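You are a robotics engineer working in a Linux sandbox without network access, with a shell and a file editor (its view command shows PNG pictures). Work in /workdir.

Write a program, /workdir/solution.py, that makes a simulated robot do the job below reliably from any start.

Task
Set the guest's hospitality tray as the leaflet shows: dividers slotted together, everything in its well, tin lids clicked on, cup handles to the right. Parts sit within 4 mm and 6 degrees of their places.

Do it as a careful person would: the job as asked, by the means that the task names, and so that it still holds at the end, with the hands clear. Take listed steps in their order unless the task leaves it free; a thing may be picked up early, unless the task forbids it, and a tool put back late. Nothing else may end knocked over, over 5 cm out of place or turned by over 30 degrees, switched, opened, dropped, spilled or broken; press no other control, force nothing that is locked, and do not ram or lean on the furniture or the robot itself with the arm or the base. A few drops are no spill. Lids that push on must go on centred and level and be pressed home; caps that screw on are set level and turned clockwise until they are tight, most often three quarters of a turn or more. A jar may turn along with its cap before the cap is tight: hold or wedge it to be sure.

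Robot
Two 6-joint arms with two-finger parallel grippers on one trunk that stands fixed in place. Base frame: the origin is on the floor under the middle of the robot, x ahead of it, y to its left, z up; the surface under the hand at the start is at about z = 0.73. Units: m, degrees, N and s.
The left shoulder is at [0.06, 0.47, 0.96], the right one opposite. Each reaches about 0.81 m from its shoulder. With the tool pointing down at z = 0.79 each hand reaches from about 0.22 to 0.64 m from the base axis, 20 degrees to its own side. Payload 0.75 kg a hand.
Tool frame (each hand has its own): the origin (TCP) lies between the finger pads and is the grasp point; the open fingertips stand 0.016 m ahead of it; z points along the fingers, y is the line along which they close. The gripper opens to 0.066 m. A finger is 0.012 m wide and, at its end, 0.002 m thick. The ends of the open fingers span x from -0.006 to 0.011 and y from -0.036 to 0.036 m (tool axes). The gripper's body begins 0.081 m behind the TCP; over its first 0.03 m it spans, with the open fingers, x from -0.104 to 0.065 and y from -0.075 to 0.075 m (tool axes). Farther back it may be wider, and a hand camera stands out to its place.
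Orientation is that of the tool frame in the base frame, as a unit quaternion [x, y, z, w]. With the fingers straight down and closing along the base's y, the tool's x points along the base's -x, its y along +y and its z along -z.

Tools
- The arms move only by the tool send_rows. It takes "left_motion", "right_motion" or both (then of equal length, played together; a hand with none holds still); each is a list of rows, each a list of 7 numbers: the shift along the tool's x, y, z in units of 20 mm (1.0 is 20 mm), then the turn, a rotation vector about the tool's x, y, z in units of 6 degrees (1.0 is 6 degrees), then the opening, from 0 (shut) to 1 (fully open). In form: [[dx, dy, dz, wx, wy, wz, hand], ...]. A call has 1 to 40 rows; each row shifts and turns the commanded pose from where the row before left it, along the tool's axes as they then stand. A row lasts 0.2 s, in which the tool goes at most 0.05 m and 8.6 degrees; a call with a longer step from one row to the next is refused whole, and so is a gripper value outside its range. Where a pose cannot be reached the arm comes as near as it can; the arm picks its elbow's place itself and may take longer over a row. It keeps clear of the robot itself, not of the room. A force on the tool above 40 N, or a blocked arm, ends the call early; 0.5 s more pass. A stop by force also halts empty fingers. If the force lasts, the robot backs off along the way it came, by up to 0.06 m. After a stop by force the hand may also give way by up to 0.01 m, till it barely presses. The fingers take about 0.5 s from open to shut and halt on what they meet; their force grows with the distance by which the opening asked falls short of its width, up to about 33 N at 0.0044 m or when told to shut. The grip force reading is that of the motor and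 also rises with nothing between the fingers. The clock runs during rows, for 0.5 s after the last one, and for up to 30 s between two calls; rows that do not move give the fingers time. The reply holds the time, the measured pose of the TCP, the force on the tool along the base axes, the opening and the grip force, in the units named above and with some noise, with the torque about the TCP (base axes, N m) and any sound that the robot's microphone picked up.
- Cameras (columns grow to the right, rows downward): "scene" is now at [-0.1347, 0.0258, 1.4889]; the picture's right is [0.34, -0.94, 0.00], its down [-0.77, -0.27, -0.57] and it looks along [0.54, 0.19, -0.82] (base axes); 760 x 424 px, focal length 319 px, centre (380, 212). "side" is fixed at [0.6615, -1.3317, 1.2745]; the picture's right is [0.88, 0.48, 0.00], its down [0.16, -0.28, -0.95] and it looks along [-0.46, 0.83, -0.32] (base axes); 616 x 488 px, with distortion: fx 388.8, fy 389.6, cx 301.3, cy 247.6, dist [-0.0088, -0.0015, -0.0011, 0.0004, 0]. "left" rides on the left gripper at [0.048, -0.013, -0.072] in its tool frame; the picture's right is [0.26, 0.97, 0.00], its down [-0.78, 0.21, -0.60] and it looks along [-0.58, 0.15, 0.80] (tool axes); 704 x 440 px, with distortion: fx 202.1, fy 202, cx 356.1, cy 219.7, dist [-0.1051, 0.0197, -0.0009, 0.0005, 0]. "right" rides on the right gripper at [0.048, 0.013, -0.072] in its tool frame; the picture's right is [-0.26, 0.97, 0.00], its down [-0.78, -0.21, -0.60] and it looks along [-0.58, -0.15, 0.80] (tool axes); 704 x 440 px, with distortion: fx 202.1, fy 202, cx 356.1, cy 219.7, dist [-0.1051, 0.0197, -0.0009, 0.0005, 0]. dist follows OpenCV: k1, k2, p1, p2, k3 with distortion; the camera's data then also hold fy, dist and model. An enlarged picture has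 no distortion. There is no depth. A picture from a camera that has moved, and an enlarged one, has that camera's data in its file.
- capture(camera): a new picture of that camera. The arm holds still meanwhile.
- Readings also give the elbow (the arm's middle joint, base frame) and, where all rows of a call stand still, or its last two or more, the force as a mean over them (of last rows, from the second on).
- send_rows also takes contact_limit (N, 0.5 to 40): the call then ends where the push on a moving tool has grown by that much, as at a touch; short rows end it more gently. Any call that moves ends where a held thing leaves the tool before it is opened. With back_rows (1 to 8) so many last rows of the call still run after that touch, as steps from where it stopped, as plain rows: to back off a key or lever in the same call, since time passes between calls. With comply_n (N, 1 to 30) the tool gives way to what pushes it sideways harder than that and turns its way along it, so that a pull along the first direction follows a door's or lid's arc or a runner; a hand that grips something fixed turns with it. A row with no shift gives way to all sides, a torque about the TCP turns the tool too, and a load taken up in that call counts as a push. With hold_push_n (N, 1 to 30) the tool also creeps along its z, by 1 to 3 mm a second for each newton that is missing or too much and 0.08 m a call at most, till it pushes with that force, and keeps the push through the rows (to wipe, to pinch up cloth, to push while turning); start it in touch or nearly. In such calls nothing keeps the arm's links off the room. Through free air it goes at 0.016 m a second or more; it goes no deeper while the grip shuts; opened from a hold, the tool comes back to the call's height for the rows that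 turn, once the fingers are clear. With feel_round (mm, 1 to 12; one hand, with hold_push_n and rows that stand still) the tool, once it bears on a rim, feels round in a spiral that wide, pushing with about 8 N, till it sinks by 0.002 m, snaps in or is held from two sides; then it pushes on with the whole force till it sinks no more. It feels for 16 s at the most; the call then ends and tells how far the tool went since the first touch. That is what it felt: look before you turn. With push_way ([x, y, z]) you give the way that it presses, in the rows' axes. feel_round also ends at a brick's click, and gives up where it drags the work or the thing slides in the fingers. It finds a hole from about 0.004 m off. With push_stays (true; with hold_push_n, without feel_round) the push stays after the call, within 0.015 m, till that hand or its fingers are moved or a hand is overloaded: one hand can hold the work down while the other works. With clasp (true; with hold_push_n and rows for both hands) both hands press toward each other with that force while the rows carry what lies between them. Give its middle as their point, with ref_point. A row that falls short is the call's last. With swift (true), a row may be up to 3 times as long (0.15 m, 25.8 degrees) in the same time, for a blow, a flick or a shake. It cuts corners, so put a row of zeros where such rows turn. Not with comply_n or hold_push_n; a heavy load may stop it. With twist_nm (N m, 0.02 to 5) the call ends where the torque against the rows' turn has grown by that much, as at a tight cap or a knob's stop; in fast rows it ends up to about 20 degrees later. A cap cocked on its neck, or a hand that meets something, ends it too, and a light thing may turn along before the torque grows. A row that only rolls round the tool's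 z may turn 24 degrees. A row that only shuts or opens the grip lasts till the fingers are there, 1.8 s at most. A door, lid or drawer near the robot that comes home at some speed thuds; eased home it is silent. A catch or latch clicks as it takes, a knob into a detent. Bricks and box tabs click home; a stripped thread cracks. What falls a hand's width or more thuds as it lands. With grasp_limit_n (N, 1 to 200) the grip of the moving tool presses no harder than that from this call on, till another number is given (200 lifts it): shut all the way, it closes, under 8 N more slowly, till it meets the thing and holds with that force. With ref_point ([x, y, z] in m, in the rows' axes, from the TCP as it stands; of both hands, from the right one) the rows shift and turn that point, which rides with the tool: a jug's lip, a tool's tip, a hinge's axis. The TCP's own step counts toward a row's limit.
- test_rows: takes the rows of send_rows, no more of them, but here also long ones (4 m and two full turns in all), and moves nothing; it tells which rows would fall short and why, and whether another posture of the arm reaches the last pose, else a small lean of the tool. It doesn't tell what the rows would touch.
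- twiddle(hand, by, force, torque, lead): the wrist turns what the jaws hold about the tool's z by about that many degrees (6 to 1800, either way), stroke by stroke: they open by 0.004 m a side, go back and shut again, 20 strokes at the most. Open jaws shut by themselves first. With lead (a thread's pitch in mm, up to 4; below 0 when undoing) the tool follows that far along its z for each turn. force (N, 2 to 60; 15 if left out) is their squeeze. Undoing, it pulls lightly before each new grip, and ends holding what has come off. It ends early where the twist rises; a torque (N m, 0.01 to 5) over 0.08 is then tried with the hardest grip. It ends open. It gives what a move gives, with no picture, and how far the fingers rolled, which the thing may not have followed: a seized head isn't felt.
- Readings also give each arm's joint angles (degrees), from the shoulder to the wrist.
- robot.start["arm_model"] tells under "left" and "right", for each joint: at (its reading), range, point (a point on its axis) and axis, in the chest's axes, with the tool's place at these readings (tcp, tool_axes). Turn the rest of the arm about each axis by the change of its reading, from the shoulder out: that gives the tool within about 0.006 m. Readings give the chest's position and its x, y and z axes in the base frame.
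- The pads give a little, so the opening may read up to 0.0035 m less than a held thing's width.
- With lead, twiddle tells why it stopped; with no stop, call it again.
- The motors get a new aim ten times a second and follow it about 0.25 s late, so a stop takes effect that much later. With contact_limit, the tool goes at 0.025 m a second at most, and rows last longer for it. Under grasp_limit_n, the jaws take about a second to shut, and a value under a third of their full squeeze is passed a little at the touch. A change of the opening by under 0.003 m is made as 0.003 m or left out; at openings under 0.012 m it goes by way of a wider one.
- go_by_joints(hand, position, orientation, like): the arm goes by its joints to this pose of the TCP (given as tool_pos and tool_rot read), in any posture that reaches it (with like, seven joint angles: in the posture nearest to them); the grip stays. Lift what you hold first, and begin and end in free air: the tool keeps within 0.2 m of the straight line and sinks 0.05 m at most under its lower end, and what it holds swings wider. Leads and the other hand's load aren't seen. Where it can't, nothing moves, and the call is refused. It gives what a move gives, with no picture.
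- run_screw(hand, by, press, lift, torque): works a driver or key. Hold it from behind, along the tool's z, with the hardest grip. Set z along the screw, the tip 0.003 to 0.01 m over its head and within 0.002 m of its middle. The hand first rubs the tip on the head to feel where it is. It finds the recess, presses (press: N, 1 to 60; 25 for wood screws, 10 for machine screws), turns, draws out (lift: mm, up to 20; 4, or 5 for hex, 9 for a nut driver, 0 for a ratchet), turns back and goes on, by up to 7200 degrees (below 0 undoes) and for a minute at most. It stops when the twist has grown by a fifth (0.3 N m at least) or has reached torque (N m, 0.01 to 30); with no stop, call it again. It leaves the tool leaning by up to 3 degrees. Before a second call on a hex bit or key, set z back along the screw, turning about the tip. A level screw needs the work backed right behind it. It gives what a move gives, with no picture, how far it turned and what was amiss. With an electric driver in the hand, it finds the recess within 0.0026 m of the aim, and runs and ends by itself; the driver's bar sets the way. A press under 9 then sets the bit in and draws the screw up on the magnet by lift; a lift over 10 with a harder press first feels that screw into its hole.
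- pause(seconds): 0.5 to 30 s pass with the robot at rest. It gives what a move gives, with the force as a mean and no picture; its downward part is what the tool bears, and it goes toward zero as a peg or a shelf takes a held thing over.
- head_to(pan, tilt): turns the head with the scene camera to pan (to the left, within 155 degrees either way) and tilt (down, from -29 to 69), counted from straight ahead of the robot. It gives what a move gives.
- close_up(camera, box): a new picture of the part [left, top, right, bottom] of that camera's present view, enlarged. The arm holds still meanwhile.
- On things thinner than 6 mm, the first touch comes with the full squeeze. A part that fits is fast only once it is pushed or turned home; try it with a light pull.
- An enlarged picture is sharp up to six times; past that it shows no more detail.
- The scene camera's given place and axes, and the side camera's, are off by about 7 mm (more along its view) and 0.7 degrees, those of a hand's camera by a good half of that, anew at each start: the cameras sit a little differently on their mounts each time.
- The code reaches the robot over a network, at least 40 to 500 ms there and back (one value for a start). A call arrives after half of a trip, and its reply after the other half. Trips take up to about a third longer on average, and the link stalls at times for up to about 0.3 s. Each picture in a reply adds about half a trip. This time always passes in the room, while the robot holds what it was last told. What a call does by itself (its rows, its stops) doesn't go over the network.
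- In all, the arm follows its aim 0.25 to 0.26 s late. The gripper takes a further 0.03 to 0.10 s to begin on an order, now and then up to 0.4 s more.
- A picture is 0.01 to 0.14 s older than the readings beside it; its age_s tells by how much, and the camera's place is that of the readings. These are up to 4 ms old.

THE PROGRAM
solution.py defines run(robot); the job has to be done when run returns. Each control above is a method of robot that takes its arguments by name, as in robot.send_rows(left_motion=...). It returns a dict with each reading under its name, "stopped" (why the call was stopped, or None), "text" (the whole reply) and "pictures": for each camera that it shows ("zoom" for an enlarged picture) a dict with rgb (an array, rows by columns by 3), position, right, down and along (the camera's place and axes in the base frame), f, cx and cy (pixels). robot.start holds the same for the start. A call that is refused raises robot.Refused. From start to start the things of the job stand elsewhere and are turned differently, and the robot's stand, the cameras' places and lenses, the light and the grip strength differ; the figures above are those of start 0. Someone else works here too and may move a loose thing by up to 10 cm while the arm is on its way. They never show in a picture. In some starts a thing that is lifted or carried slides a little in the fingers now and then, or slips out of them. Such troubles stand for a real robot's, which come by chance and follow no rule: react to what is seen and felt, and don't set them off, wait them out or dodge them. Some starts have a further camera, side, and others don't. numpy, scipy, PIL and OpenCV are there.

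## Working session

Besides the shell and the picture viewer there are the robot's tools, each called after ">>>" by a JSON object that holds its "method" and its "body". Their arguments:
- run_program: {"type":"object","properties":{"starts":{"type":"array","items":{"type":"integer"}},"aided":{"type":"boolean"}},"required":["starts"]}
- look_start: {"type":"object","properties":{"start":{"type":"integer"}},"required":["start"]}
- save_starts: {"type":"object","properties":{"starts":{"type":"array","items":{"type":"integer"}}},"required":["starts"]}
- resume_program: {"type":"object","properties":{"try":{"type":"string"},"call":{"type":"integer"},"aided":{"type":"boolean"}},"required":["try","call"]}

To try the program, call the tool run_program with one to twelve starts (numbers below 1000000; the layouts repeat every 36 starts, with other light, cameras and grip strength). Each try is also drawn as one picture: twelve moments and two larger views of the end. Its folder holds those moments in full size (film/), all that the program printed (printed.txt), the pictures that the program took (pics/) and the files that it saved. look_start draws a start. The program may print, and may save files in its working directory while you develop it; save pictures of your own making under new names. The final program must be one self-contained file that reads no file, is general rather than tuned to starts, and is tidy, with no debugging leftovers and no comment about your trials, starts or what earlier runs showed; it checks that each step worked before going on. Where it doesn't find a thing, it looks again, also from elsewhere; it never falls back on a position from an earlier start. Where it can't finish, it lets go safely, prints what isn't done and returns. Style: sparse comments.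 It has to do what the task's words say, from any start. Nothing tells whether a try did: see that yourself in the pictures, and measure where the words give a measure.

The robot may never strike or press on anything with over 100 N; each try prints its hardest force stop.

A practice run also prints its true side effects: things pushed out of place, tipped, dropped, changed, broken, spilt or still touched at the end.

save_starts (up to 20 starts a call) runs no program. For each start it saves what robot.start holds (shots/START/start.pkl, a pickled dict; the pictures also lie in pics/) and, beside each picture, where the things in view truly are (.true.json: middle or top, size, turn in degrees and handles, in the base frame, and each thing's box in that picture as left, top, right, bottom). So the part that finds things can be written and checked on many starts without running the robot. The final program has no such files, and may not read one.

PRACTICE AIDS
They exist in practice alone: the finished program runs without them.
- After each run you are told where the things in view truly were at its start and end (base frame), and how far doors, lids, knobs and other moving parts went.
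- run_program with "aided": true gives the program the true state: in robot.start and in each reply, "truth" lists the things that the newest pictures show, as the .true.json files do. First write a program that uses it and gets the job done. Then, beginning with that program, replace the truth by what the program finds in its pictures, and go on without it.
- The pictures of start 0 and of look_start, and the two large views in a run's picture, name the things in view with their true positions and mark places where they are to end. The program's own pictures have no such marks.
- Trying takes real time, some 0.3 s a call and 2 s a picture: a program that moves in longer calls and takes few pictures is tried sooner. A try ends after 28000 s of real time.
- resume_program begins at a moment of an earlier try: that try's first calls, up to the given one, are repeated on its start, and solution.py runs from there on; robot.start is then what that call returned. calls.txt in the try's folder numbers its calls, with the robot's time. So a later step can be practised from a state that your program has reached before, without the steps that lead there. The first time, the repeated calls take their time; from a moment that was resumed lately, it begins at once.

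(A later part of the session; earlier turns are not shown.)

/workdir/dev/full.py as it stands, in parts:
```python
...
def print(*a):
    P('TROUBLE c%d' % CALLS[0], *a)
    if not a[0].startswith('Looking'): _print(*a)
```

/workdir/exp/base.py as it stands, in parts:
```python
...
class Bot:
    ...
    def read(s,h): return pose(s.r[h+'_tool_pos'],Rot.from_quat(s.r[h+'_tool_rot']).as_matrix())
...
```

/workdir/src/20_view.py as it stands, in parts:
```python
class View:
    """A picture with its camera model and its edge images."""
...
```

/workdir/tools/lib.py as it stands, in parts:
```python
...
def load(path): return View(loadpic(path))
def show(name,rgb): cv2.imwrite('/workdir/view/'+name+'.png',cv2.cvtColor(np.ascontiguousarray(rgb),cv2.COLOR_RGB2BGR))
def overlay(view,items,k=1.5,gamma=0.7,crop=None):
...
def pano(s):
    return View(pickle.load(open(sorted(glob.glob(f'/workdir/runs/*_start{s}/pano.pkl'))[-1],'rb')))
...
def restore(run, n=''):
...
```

```bash
cd /workdir && cat src/80_job*
```

```text
def unlike(first, P, second, Q):
    """How much the colours of points P in one picture differ from those of points Q in another."""
    uv = [first.project(P), second.project(Q)]
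    ok = first.clear(uv[0]) & second.clear(uv[1])
    a, b = (cv2.remap(cv2.GaussianBlur(view.rgb.astype(np.float32), (0, 0), 1), at[None, ok].astype(np.float32), None, cv2.INTER_LINEAR)
            for view, at in zip((first, second), uv))
    return float(np.abs(a - b).mean())


def next_try(misses, loose):
    """Where a well most likely is, given the spots where its part did not go in."""
    grid = np.array([(x, y) for x in np.arange(-3, 3.1, 0.2) for y in np.arange(-3, 3.1, 0.2)]) * MM

    def enters(spots):
        return 1 / (1 + np.exp((np.linalg.norm(grid[:, None] - spots, axis=-1) - loose) / (0.25 * MM)))

    chance = np.exp(-(grid ** 2).sum(1) / (2 * (0.7 * MM) ** 2)) * (1 - 0.8 * enters(np.array(misses))).prod(1)
    return grid[(chance @ enters(grid)).argmax()]


class Job:
    def __init__(self, robot):
        self.link = Link(robot)
        self.world = World(self.link)
        self.grasps = {kind: Grasps(kind) for kind in KINDS.values() if kind.name != "tray"}
        self.parked, self.acquainted, self.upset, self.attempt, self.home = set(), set(), True, 0, None

    # Getting about

    def travel(self, arm, T, floor=0.0):
        load = apply(arm.hold, arm.held.shape.skin) if arm.held else None
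        self.parked.discard(arm)
        arm.sweep(route(arm, T, self.world.obstacles(), load, floor))

    def approach(self, arm, T):
        """Takes the empty hand to T. Loose things may have been moved, so it passes over those near its way and looks first."""
        way = np.linspace(arm.pose[:2, 3], T[:2, 3], 20)
        tops = [t.T[2, 3] + t.shape.height for t in self.world.loose() if np.linalg.norm(way - t.T[:2, 3], axis=1).min() < 0.13 + t.shape.radius]
        floor = max(tops, default=0) + 0.03
        if floor > T[2, 3] + 0.005:
            self.travel(arm, arm.truly(arm.within_reach(raised(T, floor - T[2, 3])[None])[0]), floor)
            self.glance(arm)
        self.travel(arm, T)

    def park(self, arm):
        if arm not in self.parked:
            side = np.sign(arm.chain.base[1])
            self.travel(arm, pose(arm.chain.base + (0.2, 0.23 * side, 0.07), hand_down(0.5 * side)), TABLE + 0.25)
            self.parked.add(arm)

    def ready(self, arm):
        """Gives the room to one arm. On its first turn it learns its errors by looking at the tray from several sides."""
        for other in self.link.arms:
            if other is not arm:
                self.park(other)
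        if arm not in self.acquainted:
            tray = self.world.tray
            inward = unit((tray.T[:3, 3] - arm.chain.base) * (1, 1, 0))
            way = np.arctan2(inward[1], inward[0])
            for turn, back, height, lean in ((0, 0.2, 0.22, 0), (55, 0.14, 0.2, 15), (-55, 0.14, 0.13, 0)):
                yaw = way + turn * DEG
                T = pose(tray.T[:3, 3] - back * np.array([np.cos(yaw), np.sin(yaw), 0]) + UP * height, hand_down(yaw, lean * DEG))
                T = self.hover(arm, arm.truly(arm.within_reach(T[None])[0]), 0, 0.03)
                self.travel(arm, T)
                if self.world.observe(arm, tray, [arm.picture()], 0.55):
                    self.acquainted.add(arm)
            if arm not in self.acquainted:
                raise Trouble(f"the {arm.name} camera does not show the tray")

    def hover(self, arm, T, least, margin=9 * MM):
        """The lowest pose above T at which the hand and its load keep well off everything."""
        q = arm.within_reach(lifted([T] * 40, least + np.arange(40) * 5 * MM))
        load = apply(arm.hold, arm.held.shape.skin) if arm.held else None
        clear = self.world.obstacles().clearance(arm, q, max(arm.width, arm.opening * SPAN), load)
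        return arm.truly(q[np.minimum(clear, margin).argmax()])

    def view(self, arm, point, yaws):
        """Takes the hand to where its camera looks at a point, along one of these directions."""
        poses, costs = [], []
        for yaw, lean, far in ((a, b * DEG, c) for a in yaws for b in (0, 15, 30, 45) for c in (0.125, 0.15, 0.19, 0.24, 0.3)):
            R = hand_down(yaw, lean)
            poses.append(pose(point - R @ apply(arm.mount, (0, 0, far)), R))
            costs.append(far * 30 + abs(lean - 15 * DEG) * 3)
        costs = np.array(costs) + rate(arm, np.array(poses), self.world.obstacles(), SPAN, 0, 8 * MM)
        if not np.isfinite(costs.min()):
            raise Trouble(f"the {arm.name} camera cannot get a view")
        arm.opening = 1.0
        self.travel(arm, poses[costs.argmin()])

    # Choosing

    @staticmethod
    def openings(kind):
        """How wide the fingers are before they take a thing and after they let it go."""
        return min(SPAN, kind.grip_width + 0.013), np.clip(kind.grip_width + 0.006, 0.014 if kind.shape is SAUCER else 0, SPAN)

    def pick_costs(self, arm, thing, T):
        grasps = self.grasps[thing.kind]
        poses = T @ turns(thing.kind)[None] @ grasps.take[:, None]
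        return grasps.cost[:, None] + rate(arm, poses, self.world.obstacles(thing), self.openings(thing.kind)[0], 0.03)

    def lay_costs(self, arm, saucer, hold, slot):
        poses = np.array([laying(hold, tilts, slot.hides)[[0, -4, -1]] for tilts in TILTS])
        poses = self.world.goal(slot) @ turns(saucer.kind)[:, None, None] @ poses
        return rate(arm, poses, self.world.obstacles(saucer), self.openings(saucer.kind)[1], 0.03).max(-1) + (((TILTS - 9 * DEG) / (18 * DEG, 6 * DEG)) ** 2).sum(1)

    def put_costs(self, arm, thing, keeps, slot):
        if thing.shape is SAUCER:
            kinds, index = np.unique(keeps, axis=0, return_inverse=True)
            return np.array([self.lay_costs(arm, thing, inv(keep), slot).ravel() for keep in kinds])[index.ravel()]
        poses = self.world.goal(slot) @ turns(thing.kind)[None] @ keeps[:, None]
        cost = rate(arm, poses, self.world.obstacles(thing), self.openings(thing.kind)[1], slot.depth + 0.012)
        if slot.kind.shape is LID:
            cost += 10 * np.exp((arm.joints(poses)[..., 1] - arm.chain.high[1] + 5 * DEG).clip(max=0.2) / (1.5 * DEG))
        return cost

    def choose(self, thing, T, slot, arms):
        """The best way for one of these arms to take a thing at T to a slot: cost, arm, and the grasp as taken and held."""
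        grasps, best = self.grasps[thing.kind], (np.inf,)
        for arm in arms:
            picks = self.pick_costs(arm, thing, T)
            rows = np.flatnonzero(np.isfinite(picks).any(1))
            if len(rows):
                costs = picks[rows].min(1) + self.put_costs(arm, thing, grasps.keep[rows], slot).min(1)
                row = rows[costs.argmin()]
                turn = turns(thing.kind)[picks[row].argmin()]
                if costs.min() < best[0]:
                    best = costs.min(), arm, turn @ grasps.take[row], turn @ grasps.keep[row]
        return best

    def stopovers(self, thing, slot):
        """Where a thing can be set down in order to be taken again in another way."""
        if isinstance(thing.shape, Divider):
            stop = copy.copy(slot)
            stop.seat = slot.seat @ flat(0, 0, 0, np.pi)
            return [stop] if thing.shape.slot_up else []
        world, radius = self.world, thing.shape.radius
        stops = [Slot(thing.kind.name, x, y, FLOOR, FOAM - FLOOR) for x, y, r in WELLS["saucer"] + WELLS["bottle"][1:] if r * MM > thing.shape.profile[0, 0] * MM]
        grid = np.array([(x, y, TABLE) for x in np.arange(0.28, 0.62, 0.03) for y in np.arange(-0.3, 0.31, 0.03)])
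        obstacles = world.obstacles(thing)
        obstacles.boxes = obstacles.boxes[1:]
        free = grid[obstacles.distance(grid + UP * 0.005) > radius + 0.02]
        far = np.max([np.linalg.norm((free - arm.chain.base)[:, :2], axis=1) for arm in self.link.arms], 0)
        stops += [Slot(thing.kind.name, *apply(inv(world.tray.T), p) / MM, 2) for p in free[np.argsort(far)[:6]]]
        return [stop for stop in stops if all(t is thing or t is world.tray or not overlap(Thing(thing.kind, world.goal(stop), None), t) for t in world.things)]

    # Looking

    def look(self, arm, thing, margin=8):
        """Measures a standing thing in a close-up of the hand's camera."""
        if not self.world.observe_widely(arm, thing, [arm.enlarged(apply(thing.T, thing.shape.skin), margin)]):
            raise Trouble(f"the {thing.kind.name} is not where it was")

    def glance(self, arm):
        if self.attempt < 3:
            self.world.glance(arm)

    def look_down(self, arm, slot):
        """Measures the held thing and the place where it is to go."""
        world, thing = self.world, arm.held
        thing.hidden = slot.hides and slot.hides + world.goal(slot)[2, 3] - (arm.pose @ arm.hold)[2, 3]
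        views = [arm.picture(), arm.enlarged(apply(arm.pose @ arm.hold, thing.shape.skin), 20)]
        if not self.holding(arm) or not world.observe_hold(arm, views[::-1]):
            raise Trouble(f"the {thing.kind.name} is not to be seen in the fingers")
        if not world.observe_widely(arm, world.tray, views) and slot.on_tray:
            raise Trouble("the tray is not where it was")
        return slot.base is None or world.observe_widely(arm, slot.base.thing, views[::-1])

    def find_slot(self, arm, divider):
        """Looks at a divider from the side, to tell by its slot which way round it stands."""
        shape = divider.shape
        for _ in range(2):
            notch = apply(divider.T, (shape.slot * MM, 0, 0.02))
            self.view(arm, notch, yaw_of(divider.T) + np.array([90, -90, 70, -70, 110, -110]) * DEG)
            views = [arm.picture(), arm.enlarged(notch[None], 70)]
            if self.world.observe_widely(arm, divider, views, 0.4):
                sight = self.world.sights(divider, views[1:], arm.pose @ arm.mount, divider.cov)
                cov = turned(spread(np.array([2.5, 0.5, 0.7]), 0.1), divider.T[:3, :3])
                if locate(shape.notch(), divider.T, cov, sight).good(0.62, 12):
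                    return
            divider.T = divider.T @ flat(0, 0, 0, np.pi)
        raise Trouble(f"the slot of the {divider.kind.name} is not to be seen")

    # Handling

    def holding(self, arm):
        return arm.held and -0.006 < arm.width - arm.held.kind.grip_width < 0.005 and arm.width > 0.0004

    def pick(self, arm, thing, take, keep):
        kind = thing.kind
        self.ready(arm)
        arm.opening = self.openings(kind)[0] / SPAN
        tips = apply(take, [(x * MM, y * arm.opening * SPAN / 2, 0.0167) for x in (-2, 8) for y in (-1, 1)])[:, 2].min()
        back, depth = (-(thing.T @ take)[:3, 2], 0.011) if kind.shape is SAUCER else (UP, thing.shape.height - tips)
        before = pose(back * (depth + 0.004))
        self.approach(arm, self.hover(arm, before @ thing.T @ take, 0.014))
        self.look(arm, thing, 25)
        self.glance(arm)
        arm.straight(before @ thing.T @ take, 0.02)
        self.look(arm, thing)
        self.lower(arm, thing.T @ take, pose(PAD), (0.8, 0.5, 0.7, 1.2, 2, 1.2), 0.007, back)
        arm.relax()
        arm.grip(0, kind.grip_force)
        about_pads = carry(inv(keep)[:3, 3] - PAD)
        arm.held, arm.hold, thing.seat, thing.hidden, self.home = thing, inv(keep), None, 0.0, (thing.T, arm.pose)
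        arm.hold_cov = about_pads @ spread(np.array([1.0, 0.5, 1.0]), np.array([1, 1.5, 1])) @ about_pads.T * (6 if kind.shape is SAUCER else 1)
        thing.shape = kind.shape
        arm.play.fade(0.5)
        if self.holding(arm):
            droop = -apply(take @ inv(keep), kind.shape.skin)[:, 2].min()
            arm.straight(raised(arm.pose, 0.024 + droop), 0.013)
        if not self.holding(arm):
            raise Trouble(f"the fingers did not get the {kind.name}")
        if not self.world.observe_hold(arm, [arm.enlarged(apply(arm.pose @ arm.hold, kind.shape.skin), 20)]):
            raise Trouble(f"the {kind.name} is not to be seen in the fingers")

    def lower(self, arm, T, point, allowed, stride, back=UP):
        """Comes down to T through free air, step by step."""
        height = (arm.pose - T)[:3, 3] @ back
        for left in np.linspace(height, 0, int(max(height, 0) / stride) + 2)[1:]:
            arm.step(arm.q + arm.correction(pose(back * left) @ T, point, allowed)[0])
        arm.settle(T, point, allowed, 4)

    def sink(self, arm, T, allowed):
        """Lets the held thing down to T, or until it bears on something."""
        stalled = 0
        while stalled < 3:
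            left = arm.pose[2, 3] - T[2, 3]
            if left < -0.0015 or left < 0.0008 and stalled:
                break
            if stalled == 2:
                arm.push(5)
            else:
                arm.step(arm.q + arm.correction(raised(T, left - 0.003), arm.hold, allowed)[0], free=False)
            stalled = stalled + 1 if arm.pose[2, 3] - T[2, 3] > left - 0.0012 else 0

    def press(self, arm, slot):
        """Presses the held lid home, and pulls it lightly to see that its tin comes along."""
        tin, low = slot.base.thing, arm.pose
        flank = np.vstack([ring(24.07, z, 0.5)[0] for z in np.arange(10, 50, 0.5)])
        for force in (9, 14, 19):
            arm.push(force)
            arm.relax()
            before = arm.enlarged(apply(tin.T, tin.shape.skin))
            arm.straight(raised(low, 0.004), free=False)
            after = arm.enlarged(apply(tin.T, tin.shape.skin))
            eye = apply(inv(tin.T), before.T[:3, 3]) / MM
            P = apply(tin.T, flank[(flank[:, :2] * (eye - flank)[:, :2]).sum(1) > 0] * MM)
            left_behind, taken_along = (unlike(before, P, after, Q) for Q in (P, apply(after.T @ inv(before.T), P)))
            self.sink(arm, low, (1, 1, 0.8, 1, 1, 2))
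            if taken_along < 1.15 * left_behind:
                return arm.relax()
        raise Trouble(f"the {slot.kind.name} does not click")

    def put(self, arm, slot):
        world, thing, kind = self.world, arm.held, slot.kind
        self.ready(arm)
        if kind.shape is SAUCER:
            return self.lay(arm, slot)
        costs = self.put_costs(arm, thing, inv(arm.hold)[None], slot)[0]
        if not np.isfinite(costs.min()):
            raise Trouble(f"the {kind.name} cannot be put down as it is held")
        turn, shift, misses = turns(kind)[costs.argmin()], np.zeros(3), []

        def aim(height):
            return pose(shift + UP * height) @ world.goal(slot) @ turn @ inv(arm.hold)

        self.travel(arm, self.hover(arm, aim(0), slot.depth + 0.014))
        self.look_down(arm, slot)
        loose = kind.loose / MM if slot.on_tray else 5
        allowed = (0.6, 0.25, 0.8, 1, 0.3, 0.08) if isinstance(thing.shape, Divider) else (0.3 * loose, 0.3 * loose, 0.8, 1, 1, 2)
        for attempt in range(8):
            arm.straight(aim(slot.depth + 0.007), 0.02, attempt == 0)
            self.lower(arm, aim(slot.depth + 0.004), arm.hold, np.multiply(allowed, 2), 0.004)
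            self.look_down(arm, slot)
            self.lower(arm, aim(slot.depth + 0.0012), arm.hold, allowed, 0.004)
            self.sink(arm, aim(0), allowed)
            arm.relax()
            with arm.strained():
                self.look_down(arm, slot)
                miss = gap(thing.T, world.goal(slot) @ turn)
            if miss[2] < (0.004 if kind.shape is LID else max(0.0025, kind.round * slot.hides - 0.0015)):
                if kind.shape is LID and slot.base:
                    self.press(arm, slot)
                self.let_go(arm, slot.hides)
                return self.inspect(arm, thing, slot)
            misses.append(miss[:2])
            shift[:2] = next_try(misses, kind.loose)
        raise Trouble(f"the {kind.name} does not go in")

    def lay(self, arm, slot):
        """Lays the held saucer into its well."""
        world, saucer = self.world, arm.held

        def hold():
            x, y, _ = apply(inv(arm.hold), PAD)
            return arm.hold @ flat(0, 0, 0, np.arctan2(-y, -x))

        costs = self.lay_costs(arm, saucer, hold(), slot)
        if not np.isfinite(costs.min()):
            raise Trouble("the saucer cannot be put down as it is held")
        turn, tilt = np.unravel_index(costs.argmin(), costs.shape)

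        def path():
            return world.goal(slot) @ turns(saucer.kind)[turn] @ laying(hold(), TILTS[tilt], slot.hides)

        self.travel(arm, self.hover(arm, path()[0], 0.03))
        self.look_down(arm, slot)
        arm.straight(raised(path()[0], 0.028), 0.02)
        self.look_down(arm, slot)
        self.lower(arm, raised(path()[0], 0.0005), arm.hold, (0.5, 0.5, 0.7, 1.5, 1.5, 2), 0.007)
        poses = path()[1:]
        self.let_go(arm, slot.hides)
        for T in poses:
            arm.step(arm.q + arm.correction(T, pose(PAD), (0.6, 0.6, 0.6, 2, 2, 2))[0], free=False)
        saucer.T, saucer.cov = world.goal(slot), spread(np.array([2, 2, 2]), np.array([3, 3, 1]))
        self.inspect(arm, saucer, slot)

    def shove(self, arm, saucer, slot):
        """Slides a saucer that rides on the edge of its well, with the shut fingers in its recess."""
        world = self.world
        miss = (world.goal(slot) - saucer.T)[:3, 3] * (1, 1, 0)
        ahead, tip = unit(miss), pose((0.003, 0, 0.0166))
        poses = np.array([pose(apply(saucer.T, (0, 0, 0.0088) + saucer.T[:3, :3].T @ ahead * 0.012), hand_down(yaw, lean)) @ inv(tip)
                          for yaw in np.arange(0, 360, 15) * DEG for lean in (0, 15 * DEG)])
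        costs = rate(arm, poses, world.obstacles(saucer), 0, 0.03) + 3 * np.abs(poses[:, :3, 0] @ ahead) + 10 * (1 + poses[:, 2, 2])
        if not np.isfinite(costs.min()):
            raise Trouble("the saucer is out of reach")
        start = inv(saucer.T) @ poses[costs.argmin()]
        arm.opening = 0.0
        self.travel(arm, self.hover(arm, saucer.T @ start, 0.02))
        self.look(arm, saucer)
        self.lower(arm, saucer.T @ start, tip, (0.8, 0.8, 0.4, 2, 2, 3), 0.007)
        start, way = arm.pose, 0.0075 + norm(miss)
        for far in np.linspace(0, way, int(way / 0.003) + 2)[1:]:
            arm.step(arm.q + arm.correction(pose(ahead * far) @ start, tip, (0.6, 0.6, 0.4, 2, 2, 3))[0], free=False)
        arm.straight(pose(ahead * (way - 0.004)) @ start, free=False)
        saucer.T, saucer.cov = world.goal(slot), spread(np.array([2, 2, 2]), np.array([3, 3, 1]))
        self.inspect(arm, saucer, slot)

    def let_go(self, arm, hidden):
        thing = arm.held
        thing.T = arm.pose @ arm.hold
        arm.grip(self.openings(thing.kind)[1])
        arm.held, thing.cov, thing.hidden = None, spread(np.array([0.8, 0.8, 1]), np.array([1, 1, 0.5])), hidden
        arm.play.fade(0.5)

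    def put_back(self, arm):
        """Sets the held thing down where it was taken."""
        thing, (place, taken) = arm.held, self.home
        poses = np.array([place @ inv(arm.hold), taken])
        costs = rate(arm, poses, self.world.obstacles(), self.openings(thing.kind)[1], 0.02)
        T = poses[int(not np.isfinite(costs[0]))]
        self.travel(arm, self.hover(arm, T, 0.025))
        self.lower(arm, raised(T, 0.01), arm.hold, (0.6, 0.4, 0.8, 1, 1, 1), 0.007)
        self.sink(arm, raised(T, -0.002), (0.6, 0.4, 0.8, 1, 1, 1))
        arm.relax()
        self.let_go(arm, 0.0)
        arm.straight(raised(arm.pose, 0.03), 0.016)

    def inspect(self, arm, thing, slot):
        """Lifts the empty hand off a thing and sees whether that sits in its slot."""
        world = self.world
        thing.seat = inv(world.tray.T) @ thing.T if slot.on_tray else None
        world.tray.cov = world.tray.cov + spread(np.array([0.4, 0.4, 0]), np.array([0, 0, 0.1]))
        arm.straight(raised(arm.pose, 0.03), 0.016)
        self.judge(arm, thing, slot)

    def judge(self, arm, thing, slot):
        world = self.world
        world.observe_widely(arm, world.tray, [arm.picture()])
        try:
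            self.look(arm, thing)
        except Trouble:
            world.things.remove(thing)
            raise
        if slot.holds(inv(world.tray.T) @ thing.T):
            slot.thing = thing

    # The whole job

    def nearer_arm(self, point):
        return min(self.link.arms, key=lambda arm: norm(point - arm.chain.base) + 0.1 * (arm in self.parked))

    def fill(self, slot):
        """Takes a thing to its slot, or to a stopover on its way there."""
        world, arms = self.world, self.link.arms
        for arm in arms:
            if arm.held:
                return self.put(arm, slot)
        things = [t for t in world.things if t.kind is slot.kind and all(s.thing is not t for s in world.slots)]
        if not things:
            raise Trouble(f"no {slot.kind.name} is to be seen")
        for thing in things:
            if thing.seat is not None and slot.holds(thing.seat):
                arm = self.nearer_arm(thing.middle)
                self.ready(arm)
                self.view(arm, thing.middle, np.arange(0, 360, 30) * DEG)
                return self.judge(arm, thing, slot)
            if thing.shape is SAUCER and norm((thing.T - world.goal(slot))[:2, 3]) < 0.02:
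                arm = self.nearer_arm(thing.middle)
                self.ready(arm)
                return self.shove(arm, thing, slot)
        if isinstance(slot.kind.shape, Divider) and things[0].seat is None:
            arm = self.nearer_arm(apply(things[0].T, (slot.kind.shape.slot * MM, 0, 0)))
            self.ready(arm)
            self.find_slot(arm, things[0])
        near = [t for t in things if t.seat is not None and norm((t.seat - slot.seat)[:2, 3]) < 0.03]
        way, thing = min(((self.choose(t, t.T, slot, arms), t) for t in near or things), key=lambda c: c[0][0])
        target = slot
        if way[0] > 14:
            for stop in self.stopovers(thing, slot):
                first, second = self.choose(thing, thing.T, stop, arms), self.choose(thing, world.goal(stop), slot, arms)
                if first[0] + second[0] + 4 < way[0]:
                    way, target = (first[0] + second[0] + 4, *first[1:]), stop
        if not np.isfinite(way[0]):
            raise Trouble(f"the {slot.kind.name} is out of reach")
        self.pick(way[1], thing, *way[2:])
        self.put(way[1], target)

    def recover(self, unload=False):
        """Gets the hands clear and looks at everything anew."""
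        for arm in self.link.arms:
            if arm.held and not self.holding(arm):
                self.world.things.remove(arm.held)
                arm.held = None
            if arm not in self.parked:
                if not arm.held:
                    arm.grip(arm.width + 0.006)
                arm.straight(raised(arm.pose, 0.04), 0.02, False)
            if arm.held and unload:
                self.put_back(arm)
            self.park(arm)
        if self.world.head is None:
            self.link.call("head_to", pan=0, tilt=52)
        self.world.survey()
        self.upset = False

    def attempted(self, step, *arguments):
        try:
            step(*arguments)
            return True
        except (Trouble, self.link.robot.Refused, np.linalg.LinAlgError) as trouble:
            print(f"Looking again: {trouble}.")
            self.upset = True
            return False

    def complete(self, slot, tries=8):
        for self.attempt in range(tries):
            if not self.upset or self.attempted(self.recover, self.attempt % 2 == 0):
                if slot.thing is None and (slot.base is None or slot.base.thing):
                    self.attempted(self.fill, slot)
                if slot.thing or slot.base and not slot.base.thing:
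                    return

    def work(self):
        slots = self.world.slots
        for _ in range(3):
            for slot in slots:
                if slot.thing is None:
                    self.complete(slot)
            if any(self.attempted(self.recover, True) for _ in range(3)) and all(slot.thing for slot in slots):
                break
        return [slot.kind.name for slot in slots if slot.thing is None]


def run(robot):
    undone = Job(robot).work()
    print("Not done: " + ", ".join(undone) if undone else "The tray is set.")
```

```bash
cd /workdir && cat tools/fits.py tools/out.sh dev/common.py tools/lib.py exp/sreach.py; nproc
```

```text
import sys,cv2,glob,numpy as np
d=sorted(glob.glob('/workdir/runs/*_start%s'%sys.argv[1]))[-1] if sys.argv[1].isdigit() else '/workdir/runs/'+sys.argv[1]
ims=[cv2.imread(f'{d}/fit{n}.jpg') for n in sys.argv[2:]]
rows=[[]]
for i in ims:
    if sum(j.shape[1] for j in rows[-1])+i.shape[1]>1500 and rows[-1]: rows.append([])
    rows[-1].append(i)
R=[np.hstack([np.pad(i,((0,max(j.shape[0] for j in r)-i.shape[0]),(0,0),(0,0))) for i in r]) for r in rows]
w=max(r.shape[1] for r in R)
cv2.imwrite('/workdir/view/a.png',np.vstack([np.pad(r,((0,0),(0,w-r.shape[1]),(0,0))) for r in R]))
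#!/bin/bash
# out.sh START | RUN_startN : prints a log
d=$(ls -d /workdir/runs/*_start$1 2>/dev/null | tail -1); [ -z "$d" ] && d=/workdir/runs/$1
cat $d/out.txt | sed 's/  */ /g; s/\[ /[/g; s/ \]/]/g' | cut -c1-200


import pickle, time, traceback, os
np.set_printoptions(precision=2, suppress=True, linewidth=200)
LOG = open('out.txt', 'w')
def P(*a): LOG.write(' '.join(map(str, a)) + '\n'); LOG.flush()
def mmdeg(d): return np.r_[d[:3] / MM, d[3:] / DEG].round(2)
CALLS = [0]
_call = Link.call
def call(self, name, **kw):
    q0 = [a.pose for a in self.arms]
    r = _call(self, name, **kw); CALLS[0] += 1
    if name in ('capture', 'close_up'):
        for a, T in zip(self.arms, q0):
            if norm(gap(a.pose, T)[:3]) > 0.00035: P('     drift', a.name, mmdeg(gap(a.pose, T)))
    if r.get('stopped') or any(w in r['text'].lower() for w in ('click', 'thud', 'sound', 'crack')): P('   !!', CALLS[0], name, r.get('stopped'), [l for l in r['text'].split('\n') if any(w in l.lower() for w in ('click', 'thud', 'sound', 'crack'))])
    return r
Link.call = call
_locate = locate
NAME = {round(k.shape.size * 1e5 + k.shape.height * 1e7): k.name.split()[-1] for k in KINDS.values()}
NFIT = [0]
def locate(shape, prior, cov, sights, keep=3):
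    f = _locate(shape, prior, cov, sights, keep)
    NFIT[0] += 1
    if CALLS[0] > QUIET[0] and not SURVEYING[0]:
        P('     fit%d c%d %-8s m%.2f n%d d' % (NFIT[0], CALLS[0], NAME.get(round(shape.size * 1e5 + shape.height * 1e7), type(shape).__name__) if hasattr(shape, "height") else "fingers", f.match, f.count), mmdeg(gap(f.T, prior)), 'sd', mmdeg(np.sqrt(np.diag(f.cov)))[:3])
        if isinstance(shape, TrayShape) and f.match < 0.65: pickle.dump((prior, cov, [(v.rgb, v.f, v.c, v.dist, v.told, C, m) for v, C, m in sights]), open('bad%d.pkl' % NFIT[0], 'wb'))
        if SAVE[0]:
            ims = []
            for view, C, mask in sights:
                k = min(3, 700 / max(view.w, view.h))
                im = (255 * (view.rgb / 255.) ** 0.7)
                if mask is not None: im[mask > 0] = im[mask > 0] * 0.7 + (0, 0, 60)
                im = cv2.resize(im.astype(np.uint8), None, fx=k, fy=k, interpolation=cv2.INTER_CUBIC)
                uv, n, J = sample(shape, f.T, view, C, mask, step_for(shape, f.T, view, C, 3))
                if len(uv):
                    o, w = view.edges(uv, n, 2)
                    for p, a, b in zip(uv, o, w):
                        cv2.circle(im, tuple(np.rint(((p + 0.5) * k - 0.5) * 16).astype(int)), 12, (0, 255, 0) if b > 0 and abs(a) < 1 else (255, 0, 0), -1, cv2.LINE_AA, 4)
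                ims.append(im)
            h = max(i.shape[0] for i in ims)
            cv2.imwrite('fit%d.jpg' % NFIT[0], np.hstack([np.pad(i, ((0, h - i.shape[0]), (0, 4), (0, 0))) for i in ims])[..., ::-1])
    return f
QUIET, SAVE = [10 ** 9], [1]
def traced(cls, name, after):
    f = getattr(cls, name)
    def g(self, *a, **k):
        r = f(self, *a, **k); after(self, r, *a, **k); return r
    setattr(cls, name, g)
def _st(arm, r, T, *a, **k): P('    straight c%d err' % CALLS[0], mmdeg(gap(arm.pose @ (arm.hold if arm.held else np.eye(4)), T @ (arm.hold if arm.held else np.eye(4)))), 'F', arm.force, 'w %.1f' % (arm.width / MM))
traced(Arm, 'straight', _st)
traced(Arm, 'grip', lambda arm, r, *a: P('    grip c%d w %.1f f %.1f' % (CALLS[0], arm.width / MM, arm.link.state[arm.name + '_grip_force'])))
traced(Job, 'travel', lambda job, r, arm, T, *a: P('   travel c%d' % CALLS[0], arm.name, T[:3, 3] * 1000, 'err', mmdeg(gap(arm.pose, T))))
traced(Job, 'judge', lambda job, r, arm, thing, slot: P('  PLACED' if slot.thing else '  MISPLACED', 'c%d' % CALLS[0], slot.kind.name, mmdeg(gap(inv(job.world.tray.T) @ thing.T, slot.seat))[[0, 1, 2, 5]], 'tilt %.1f' % (tilt_of(thing.T) / DEG), 't %.0f' % job.link.state['clock']))
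_pick = Job.pick
def pick(job, arm, thing, take, keep):
    T = thing.T @ take
    P('PICK c%d' % CALLS[0], thing.kind.name, arm.name, thing.T[:3, 3] * 1000, 'grasp', take[:3, 3] * 1000, 'lean %.0f' % (tilt_of(T) / DEG), 'q', np.degrees(arm.joints(T)).round())
    _pick(job, arm, thing, take, keep)
    P('  HELD', mmdeg(gap(arm.hold, inv(keep))), 'w %.1f' % (arm.width / MM))
Job.pick = pick
_put = Job.put
def put(job, arm, slot):
    LAST[0] = arm.held; P('PUT c%d' % CALLS[0], slot.kind.name, slot.seat[:3, 3] * 1000); _put(job, arm, slot)
Job.put = put
_pano = Link.panorama
def panorama(self, *a, **k):
    v = _pano(self, *a, **k)
    if not SURVEYING[0]: return v
    pickle.dump(dict(rgb=v.rgb, f=v.f[0], cx=v.c[0] + .5, cy=v.c[1] + .5, position=v.told[:3, 3], right=v.told[:3, 0], down=v.told[:3, 1], along=v.told[:3, 2]), open('pano.pkl' if not os.path.exists('pano.pkl') else 'pano%d.pkl' % CALLS[0], 'wb'))
    return v
Link.panorama = panorama
STEPS = []
_step = Arm.step
def step_(arm, q, free=True):
    q0 = arm.q.copy(); a0 = None if arm.aim is None else arm.aim.copy()
    _step(arm, q, free)
    STEPS.append(dict(c=CALLS[0], arm=arm.name, q0=q0, want=np.array(q), q=arm.q.copy(), aim=arm.aim.copy(), a0=a0, free=free, held=arm.held and arm.held.kind.name, F=arm.force))
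    if len(STEPS) % 10 == 0: pickle.dump(STEPS, open('steps.pkl', 'wb'))
    if VERBOSE[0]:
        H = arm.hold if arm.held else pose(PAD)
        P('      step c%d' % CALLS[0], 'dq', np.degrees(q - q0), 'miss', np.degrees(arm.q - q), 'xyz', mmdeg(gap(arm.pose @ H, arm.truly(np.array(q)) @ H))[:3], 'F', arm.force, '' if free else 'touch')
Arm.step = step_
VERBOSE = [0]
traced(Job, 'lower', lambda job, r, arm, T, point, *a: P('    lower c%d err' % CALLS[0], mmdeg(gap(arm.pose @ point, T @ point))))
traced(Job, 'sink', lambda job, r, arm, T, *a: P('    sink c%d err' % CALLS[0], mmdeg(gap(arm.pose @ arm.hold, T @ arm.hold)), 'F', arm.force))
traced(Job, 'look_down', lambda job, r, arm, slot: P('    look_down c%d' % CALLS[0], r, 'thing-goal', mmdeg(gap(arm.held.T, job.world.goal(slot)))[:3], 'tilt %.1f' % (tilt_of(arm.held.T) / DEG), 'w %.1f' % (arm.width / MM)))
traced(Arm, 'push', lambda arm, r, f: P('    push c%d %d' % (CALLS[0], f), 'at', (arm.pose @ (arm.hold if arm.held else np.eye(4)))[:3, 3] * 1000, 'F', arm.force))
LAST = [None]
SURVEYING = [0]
_survey = World.survey
def survey(w):
    SURVEYING[0] = 1
    try: return _survey(w)
    finally:
        SURVEYING[0] = 0
        pickle.dump(dict(things=[(t.kind.name, t.T) for t in w.things], seats=[t.seat for t in w.things], fixtures=w.fixtures, head=w.head), open('world%d.pkl' % CALLS[0] if os.path.exists('world.pkl') else 'world.pkl', 'wb'))
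World.survey = survey
import glob, json, pickle, sys
for f in sorted(glob.glob('/workdir/src/*.py')):
    exec(compile(open(f).read(), f, 'exec'), globals())
np.set_printoptions(precision=4, suppress=True, linewidth=200)
def loadpic(path):
    p=json.load(open(path.replace('.png','.json')))
    p['rgb']=cv2.cvtColor(cv2.imread(path),cv2.COLOR_BGR2RGB)
    return p
def load(path): return View(loadpic(path))
def show(name,rgb): cv2.imwrite('/workdir/view/'+name+'.png',cv2.cvtColor(np.ascontiguousarray(rgb),cv2.COLOR_RGB2BGR))
def overlay(view,items,k=1.5,gamma=0.7,crop=None):
    im=cv2.resize((255*(view.rgb/255.)**gamma).astype(np.uint8),None,fx=k,fy=k,interpolation=cv2.INTER_CUBIC)
    for shape,T,C,mask in items:
        uv,n,J=sample(shape,T,view,C,mask,step_for(shape,T,view,C,3))
        if not len(uv): continue
        o,w=view.edges(uv,n,2)
        for p,a,b in zip(uv,o,w):
            cv2.circle(im,tuple(np.rint(((p+0.5)*k-0.5)*16).astype(int)),10,(0,255,0) if b>0 and abs(a)<1 else (255,0,0),-1,cv2.LINE_AA,4)
    if crop: im=im[int(crop[1]*k):int(crop[3]*k),int(crop[0]*k):int(crop[2]*k)]
    return im
def grid(ims,cols=2):
    h=max(i.shape[0] for i in ims); w=max(i.shape[1] for i in ims); rows=(len(ims)+cols-1)//cols
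    M=np.zeros((rows*h,cols*w,3),np.uint8)
    for k,i in enumerate(ims): M[(k//cols)*h:(k//cols)*h+i.shape[0],(k%cols)*w:(k%cols)*w+i.shape[1]]=i
    return M
def mmdeg(d): return np.r_[d[:3]/MM,d[3:]/DEG].round(2)
def pano(s):
    return View(pickle.load(open(sorted(glob.glob(f'/workdir/runs/*_start{s}/pano.pkl'))[-1],'rb')))
class FakeRobot:
    Refused = RuntimeError
    def __init__(self, s): self.start = pickle.load(open(f'/workdir/shots/{s % 36}/start.pkl', 'rb'))
def offline(s, done=0):
    job = Job(FakeRobot(s)); w = job.world
    d = pickle.load(open(sorted(glob.glob(f'/workdir/runs/*_start{s}/world.pkl'))[-1], 'rb'))
    w.things = [Thing(KINDS[n], T, spread(1, 1)) for n, T in d['things']]; w.tray = w.things[0]; w.fixtures = d['fixtures']
    for slot in w.slots[:done]: seat(w, slot)
    return job
def seat(w, slot, t=None):
    t = t or [t for t in w.things if t.kind is slot.kind and t.seat is None][0]
    t.seat, slot.thing = slot.seat, t; w.follow_tray()
def surveyed(): return sorted({int(p.split('_start')[1].split('/')[0]) for p in glob.glob('/workdir/runs/*/world.pkl')})
def restore(run, n=''):
    s = int(run.split('start')[1]); job = Job(FakeRobot(s)); w = job.world
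    d = pickle.load(open(f'/workdir/runs/{run}/world{n}.pkl', 'rb'))
    w.things = [Thing(KINDS[k], T, spread(1, 1)) for k, T in d['things']]; w.tray = w.things[0]; w.fixtures = d['fixtures']; w.head = d['head']
    for t, seat_ in zip(w.things, d.get('seats', [])):
        t.seat = seat_
        for slot in w.slots:
            if seat_ is not None and slot.kind is t.kind and slot.holds(seat_, 1.5): slot.thing = t
    return job
exec(open('tools/lib.py').read())
import time
for s in surveyed():
    job=offline(s,14); w=job.world; t0=time.time(); out=[]
    for slot in w.slots[14:16]:
        things=[t for t in w.things if t.kind is slot.kind and t.seat is None]
        way,t=min(((job.choose(t,t.T,slot,job.link.arms),t) for t in things),key=lambda c:c[0][0])
        if np.isfinite(way[0]):
            arm=way[1]; hold=inv(way[3]); x,y,_=apply(inv(hold),PAD); hold=hold@flat(0,0,0,np.arctan2(-y,-x))
            c=job.lay_costs(arm,t,hold,slot); i=np.unravel_index(c.argmin(),c.shape)
            out.append('%.1f %s pitch %.0f side %d put az %d tilt %s'%(way[0],arm.name,90-tilt_of(way[2])/DEG,np.sign(way[2][2,1]),i[0]*10,TILTS[i[1]]/DEG))
        else: out.append('none')
        seat(w,slot,t)
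    print(s,out,'%.1f'%(time.time()-t0))
2
```

```bash
cd /workdir && python tools/fits.py 030_start2 32 55 78 232 && echo ok
```

```text
ok
```

View /workdir/view/a.png

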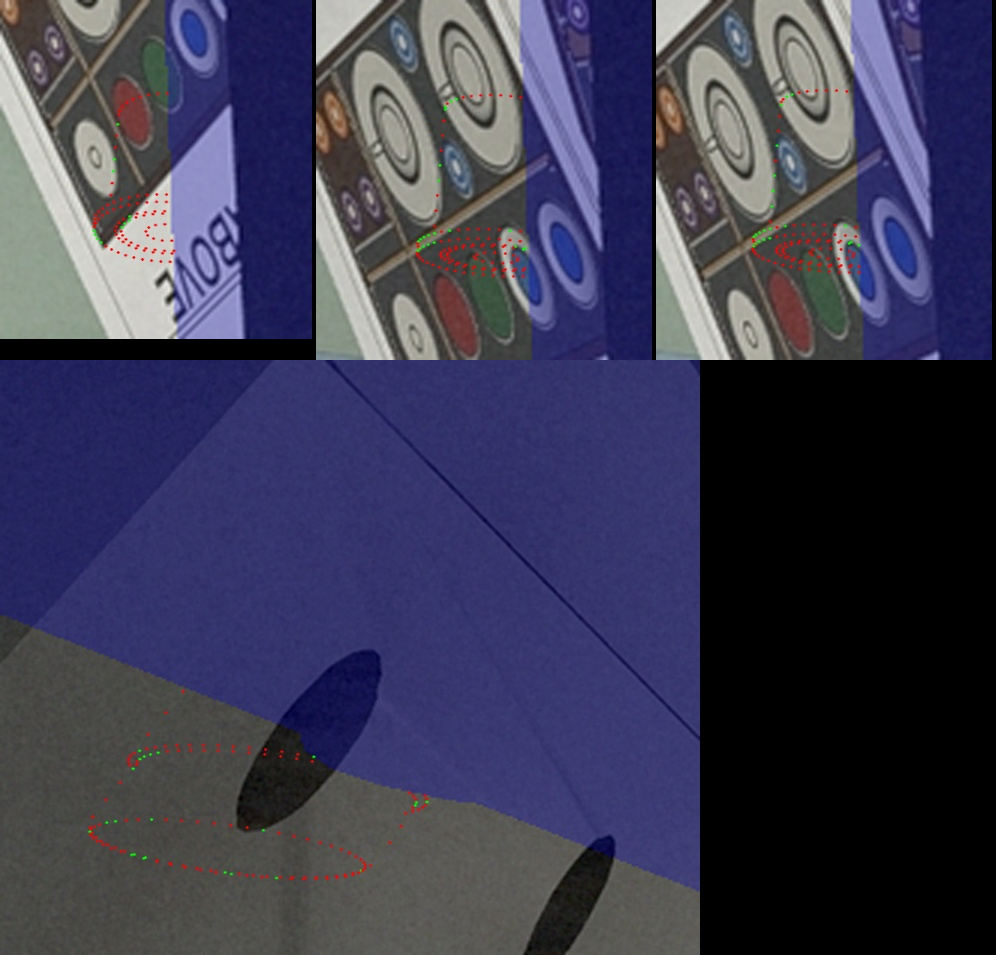

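```bash
cd /workdir && cat tools/truth.py; ls runs/030_start2 | grep -v fit | head -50; tools/out.sh 030_start2 | grep "PICK\|PLACED\|TROUBLE\|SURVEY\|PUTBACK\|END\|!!\|Error\|check" | head -50
```

```text
import json,glob,sys
def things(s):
    out=[]
    for f in sorted(glob.glob(f'/workdir/shots/{s}/pics/*.true.json')):
        for t in json.load(open(f))['things']:
            if not any(o['name']==t['name'] and o['centre']==t['centre'] for o in out): out.append(t)
    return out
if __name__=='__main__':
    for s in sys.argv[1:]:
        print('start',s)
        for t in sorted(things(s),key=lambda t:t['name']): print('  ',{k:v for k,v in t.items() if k!='box'})
bad188.pkl
bad212.pkl
bad214.pkl
bad216.pkl
bad291.pkl
calls.txt
film
film.png
out.txt
pano.pkl
pano1009.pkl
pano1030.pkl
pano1105.pkl
pano1125.pkl
pano1146.pkl
pano131.pkl
pano1517.pkl
pano1536.pkl
pano1556.pkl
pano1681.pkl
pano1708.pkl
pano1734.pkl
pano1981.pkl
pano2018.pkl
pano2056.pkl
pano2091.pkl
pano2126.pkl
pano2157.pkl
pano2190.pkl
pano2222.pkl
pano2259.pkl
pano2293.pkl
pano2327.pkl
pano2362.pkl
pano2394.pkl
pano2429.pkl
pano2459.pkl
pano2493.pkl
pano2528.pkl
pano2563.pkl
pano2600.pkl
pano2637.pkl
pano2672.pkl
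pano2706.pkl
pano2742.pkl
pano2780.pkl
pano392.pkl
pano411.pkl
pano430.pkl
pano513.pkl
SURVEY c22 missing [] open [0, 1, 2]
PICK c36 long divider left [579.35 3.94 733.87] grasp [-139.51 0. 35.37] lean 14 q [-28. 76. 28. -13. 70. 65.]
 check c52 strong capsule f202 m0.27 n22 [0.76 0.11 0.06 -0. 0.01 -0.]
 check c53 strong capsule f766 m0.12 n96 [1.8 -0.5 0.56 -0. 0.02 -0.01]
SURVEY c67 missing [] open [0, 1, 2]
PICK c71 long divider left [579.19 3.75 733.31] grasp [-139.51 0. 35.37] lean 14 q [-28. 75. 31. -12. 69. 67.]
 check c82 mild capsule f202 m0.40 n65 [-0.29 -0.3 0.29 0.01 -0. 0.]
 check c83 mild capsule f710 m0.70 n185 [0.63 -3.43 2.92 0.03 0. 0.02]
 check c83 strong capsule f202 m0.09 n46 [-0.3 0. -0.08 -0. -0. 0.]
 check c84 strong capsule f721 m0.17 n124 [1.7 0.47 0.08 -0. 0.02 -0.01]
SURVEY c99 missing [] open [0, 1, 2]
PICK c103 long divider left [579.57 3.41 733.48] grasp [-139.51 0. 35.37] lean 14 q [-28. 75. 30. -12. 69. 67.]
 check c114 mild capsule f202 m0.31 n65 [-0.3 -0.33 0.31 0.01 -0. 0.]
 check c115 mild capsule f710 m0.65 n185 [-0.21 -2.97 2.49 0.02 -0. 0.01]
 check c115 strong capsule f202 m0.14 n42 [0.15 0.04 0.01 -0. 0. -0.]
 check c116 strong capsule f719 m0.18 n121 [0.74 0.83 -0.69 -0.01 0. -0.]
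SURVEY c131 missing [] open [0, 1, 2]
PICK c135 long divider left [579.63 3.92 733.47] grasp [-139.51 0. 35.37] lean 14 q [-28. 75. 30. -12. 69. 67.]
 PLACED c191 long divider [0. -0.71 -1.05 0.11] tilt 0.5 t 238
PICK c191 long divider left [372.97 9.39 736.49] grasp [2.78 0. 34.91] lean 2 q [-56. 67. 45. 2. 70. 31.]
 PLACED c296 long divider [2.12 0.96 -2.07 -0.01] tilt 0.6 t 323
PICK c302 short divider right [411. -213.19 733.95] grasp [79.43 -0. 35.35] lean 22 q [29. 71. 40. 6. 88. -156.]
 check c306 red tin f202 m0.40 n72 [-0.24 0.01 -0.13 0.04 -0. 0.]
 check c307 red tin f518 m0.89 n197 [-1.92 -1.39 -0.24 -0.08 -0. -0.04]
 PLACED c371 short divider [0.46 0.15 -1.7 -0.06] tilt 0.4 t 398
PICK c371 strong capsule right [705.1 -258.82 730.02] grasp [-2.32 -1.34 32.94] lean 36 q [18. 73. 41. 10. 31. -26.]
 check c377 bottle f202 m0.17 n23 [1.13 -0.12 0.08 0. 0.01 -0.]
 check c378 bottle f562 m0.28 n29 [-8.75 1.4 0.97 -0.02 -0.05 0.01]
 check c392 long divider f1280 m0.81 n365 [1.36 -0.22 0.23 -0. 0. 0.44]
 check c392 short divider f1280 m0.78 n278 [-0.24 0.22 -0.04 0.01 0.01 0.1]
SURVEY c392 missing [] open [2, 3, 4]
PICK c392 strong capsule right [705.07 -258.82 730.02] grasp [-2.32 -1.34 32.94] lean 36 q [18. 73. 41. 10. 31. -26.]
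 check c396 bottle f202 m0.27 n33 [1.07 -0.05 0.07 -0. 0.01 -0.]
 check c397 bottle f607 m0.39 n71 [-3.62 1.68 2.82 -0.06 -0.06 -0.04]
 check c411 long divider f1280 m0.80 n366 [1.36 -0.32 0.23 -0. 0. 0.44]
 check c411 short divider f1280 m0.78 n278 [-0.23 0.23 -0.03 0. 0. 0.11]
SURVEY c411 missing [] open [2, 3, 4]
PICK c411 strong capsule right [705.07 -258.84 730.01] grasp [-2.32 -1.34 32.94] lean 36 q [18. 73. 41. 10. 31. -26.]
 check c415 bottle f202 m0.24 n34 [1.28 -0.18 -0.06 0. 0.01 -0.]
 check c416 bottle f613 m0.36 n77 [-3.61 1.92 3.39 -0.04 -0.05 -0.01]
 check c430 long divider f1280 m0.80 n365 [1.35 -0.19 0.24 -0. 0. 0.44]
 check c430 short divider f1280 m0.81 n278 [-0.27 0.23 -0.04 0.01 0.01 0.1]
SURVEY c430 missing [] open [2, 3, 4]
PICK c430 strong capsule right [705.03 -258.81 730.01] grasp [-2.32 -1.34 32.94] lean 36 q [18. 73. 41. 10. 31. -26.]
 PLACED c481 strong capsule [0.49 -1.56 -0.25 -40.56] tilt 0.1 t 514
PICK c481 strong capsule right [284.34 -279.83 729.87] grasp [-1.46 4.01 32.21] lean 48 q [65. 50. 100. -39. 71. 155.]
 check c513 long divider f1280 m0.80 n366 [1.37 -0.3 0.23 -0. 0. 0.44]
 check c513 short divider f1280 m0.82 n278 [-0.24 0.25 -0.03 0.01 0. 0.09]
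 check c513 strong capsule f1280 m0.99 n146 [0.8 -0.08 0.2 0.01 -0.02 0.01]
SURVEY c513 missing [] open [3, 4, 5]
```

```bash
cd /workdir && python tools/truth.py 2 | cut -c1-150 | head -24; cat > /tmp/a.py <<'E'
exec(open('tools/lib.py').read())
job=restore('030_start2'); w=job.world
for t in w.things: print(t.kind.name, t.T[:3,3]*1000)
print(w.fixtures['leaflet'])
v=View(pickle.load(open('runs/030_start2/pano.pkl','rb'))); v.T=w.head
im=overlay(v,[(t.shape,t.T,v.T,None) for t in w.things],k=0.9)
show('a',im)
E
python /tmp/a.py
```

```text
start 2
   {'name': 'breakfast tea tin', 'centre': [0.532, -0.327, 0.76], 'size': [0.048, 0.048, 0.06], 'yaw': 75.0, 'tilt': 0, 'foot_top_z': [0.73, 0.79]}
   {'name': 'coffee cup', 'centre': [0.483, 0.262, 0.758], 'size': [0.079, 0.058, 0.056], 'yaw': 10.0, 'tilt': 0, 'foot_top_z': [0.73, 0.786]}
   {'name': 'green tea tin', 'centre': [0.538, -0.423, 0.76], 'size': [0.048, 0.048, 0.06], 'yaw': -68.0, 'tilt': 0, 'foot_top_z': [0.73, 0.79]}
   {'name': 'hospitality tray', 'centre': [0.385, 0.016, 0.743], 'size': [0.36, 0.22, 0.026], 'yaw': 95.0, 'tilt': 0, 'foot_top_z': [0.73, 0.756]}
   {'name': 'long divider', 'centre': [0.578, 0.011, 0.751], 'size': [0.342, 0.004, 0.034], 'yaw': -89.0, 'tilt': 0, 'foot_top_z': [0.734, 0.768]}
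   {'name': 'mild coffee capsule', 'centre': [0.607, -0.265, 0.744], 'size': [0.032, 0.032, 0.029], 'yaw': 56.0, 'tilt': 0, 'foot_top_z': [0.73, 0.759
   {'name': 'mild coffee capsule', 'centre': [0.403, -0.267, 0.744], 'size': [0.032, 0.032, 0.029], 'yaw': 24.0, 'tilt': 0, 'foot_top_z': [0.73, 0.759
   {'name': 'milk portion', 'centre': [0.304, -0.348, 0.743], 'size': [0.032, 0.032, 0.027], 'yaw': 27.0, 'tilt': 0, 'foot_top_z': [0.73, 0.757]}
   {'name': 'milk portion', 'centre': [0.366, -0.334, 0.743], 'size': [0.032, 0.032, 0.027], 'yaw': 3.0, 'tilt': 0, 'foot_top_z': [0.73, 0.757]}
   {'name': 'saucer', 'centre': [0.35, 0.296, 0.74], 'size': [0.107, 0.107, 0.02], 'yaw': -89.0, 'tilt': 0, 'foot_top_z': [0.73, 0.75]}
   {'name': 'saucer', 'centre': [0.341, 0.465, 0.74], 'size': [0.107, 0.107, 0.02], 'yaw': -89.0, 'tilt': 0, 'foot_top_z': [0.73, 0.75]}
   {'name': 'short divider', 'centre': [0.411, -0.208, 0.751], 'size': [0.202, 0.004, 0.034], 'yaw': -2.0, 'tilt': 0, 'foot_top_z': [0.734, 0.768]}
   {'name': 'strong coffee capsule', 'centre': [0.286, -0.276, 0.744], 'size': [0.032, 0.032, 0.029], 'yaw': 117.0, 'tilt': 0, 'foot_top_z': [0.73, 0.
   {'name': 'strong coffee capsule', 'centre': [0.706, -0.25, 0.744], 'size': [0.032, 0.032, 0.029], 'yaw': 98.0, 'tilt': 0, 'foot_top_z': [0.73, 0.75
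   {'name': 'sugar bowl', 'centre': [0.619, 0.478, 0.753], 'size': [0.056, 0.055, 0.046], 'yaw': 124.0, 'tilt': 0, 'foot_top_z': [0.73, 0.776]}
   {'name': 'sugar bowl lid', 'centre': [0.456, 0.461, 0.744], 'size': [0.056, 0.056, 0.028], 'yaw': -148.0, 'tilt': 0, 'foot_top_z': [0.73, 0.758]}
tray [386.562   10.3295 730.    ]
green lid [ 448.5886 -342.2821  730.1138]
sugar bowl [624.9792 470.91   729.7507]
red lid [ 436.5138 -456.1213  729.995 ]
cup [476.2868 253.5283 730.0597]
cup [515.4212 356.9192 730.0464]
mild capsule [ 605.9389 -273.1845  729.8263]
saucer [352.5355 289.7068 730.1427]
mild capsule [ 401.0435 -272.5405  729.897 ]
strong capsule [ 284.3258 -279.8265  729.8685]
saucer [345.7318 459.3716 730.0356]
green tin [ 535.7144 -430.2252  729.7712]
strong capsule [ 705.0625 -258.8451  730.0161]
bottle [643.264 280.184 730.166]
milk [ 363.9867 -339.3914  729.9911]
milk [ 301.8897 -352.6595  730.0057]
red tin [ 530.3572 -333.9643  729.8255]
sugar lid [461.4816 454.792  729.968 ]
bottle [679.9048 366.5242 730.2483]
long divider [579.6891   3.8104 733.6432]
short divider [ 410.1719 -213.4656  733.9789]
(array([[ 0.9128,  0.0412,  0.4064,  0.6494],
       [-0.0376,  0.9992, -0.0167,  0.0133],
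       [-0.4067,  0.    ,  0.9135,  0.73  ],
       [ 0.    ,  0.    ,  0.    ,  1.    ]]), array([ 0.  , -0.21,  0.  ]), array([0.12 , 0.21 , 0.297]))
```

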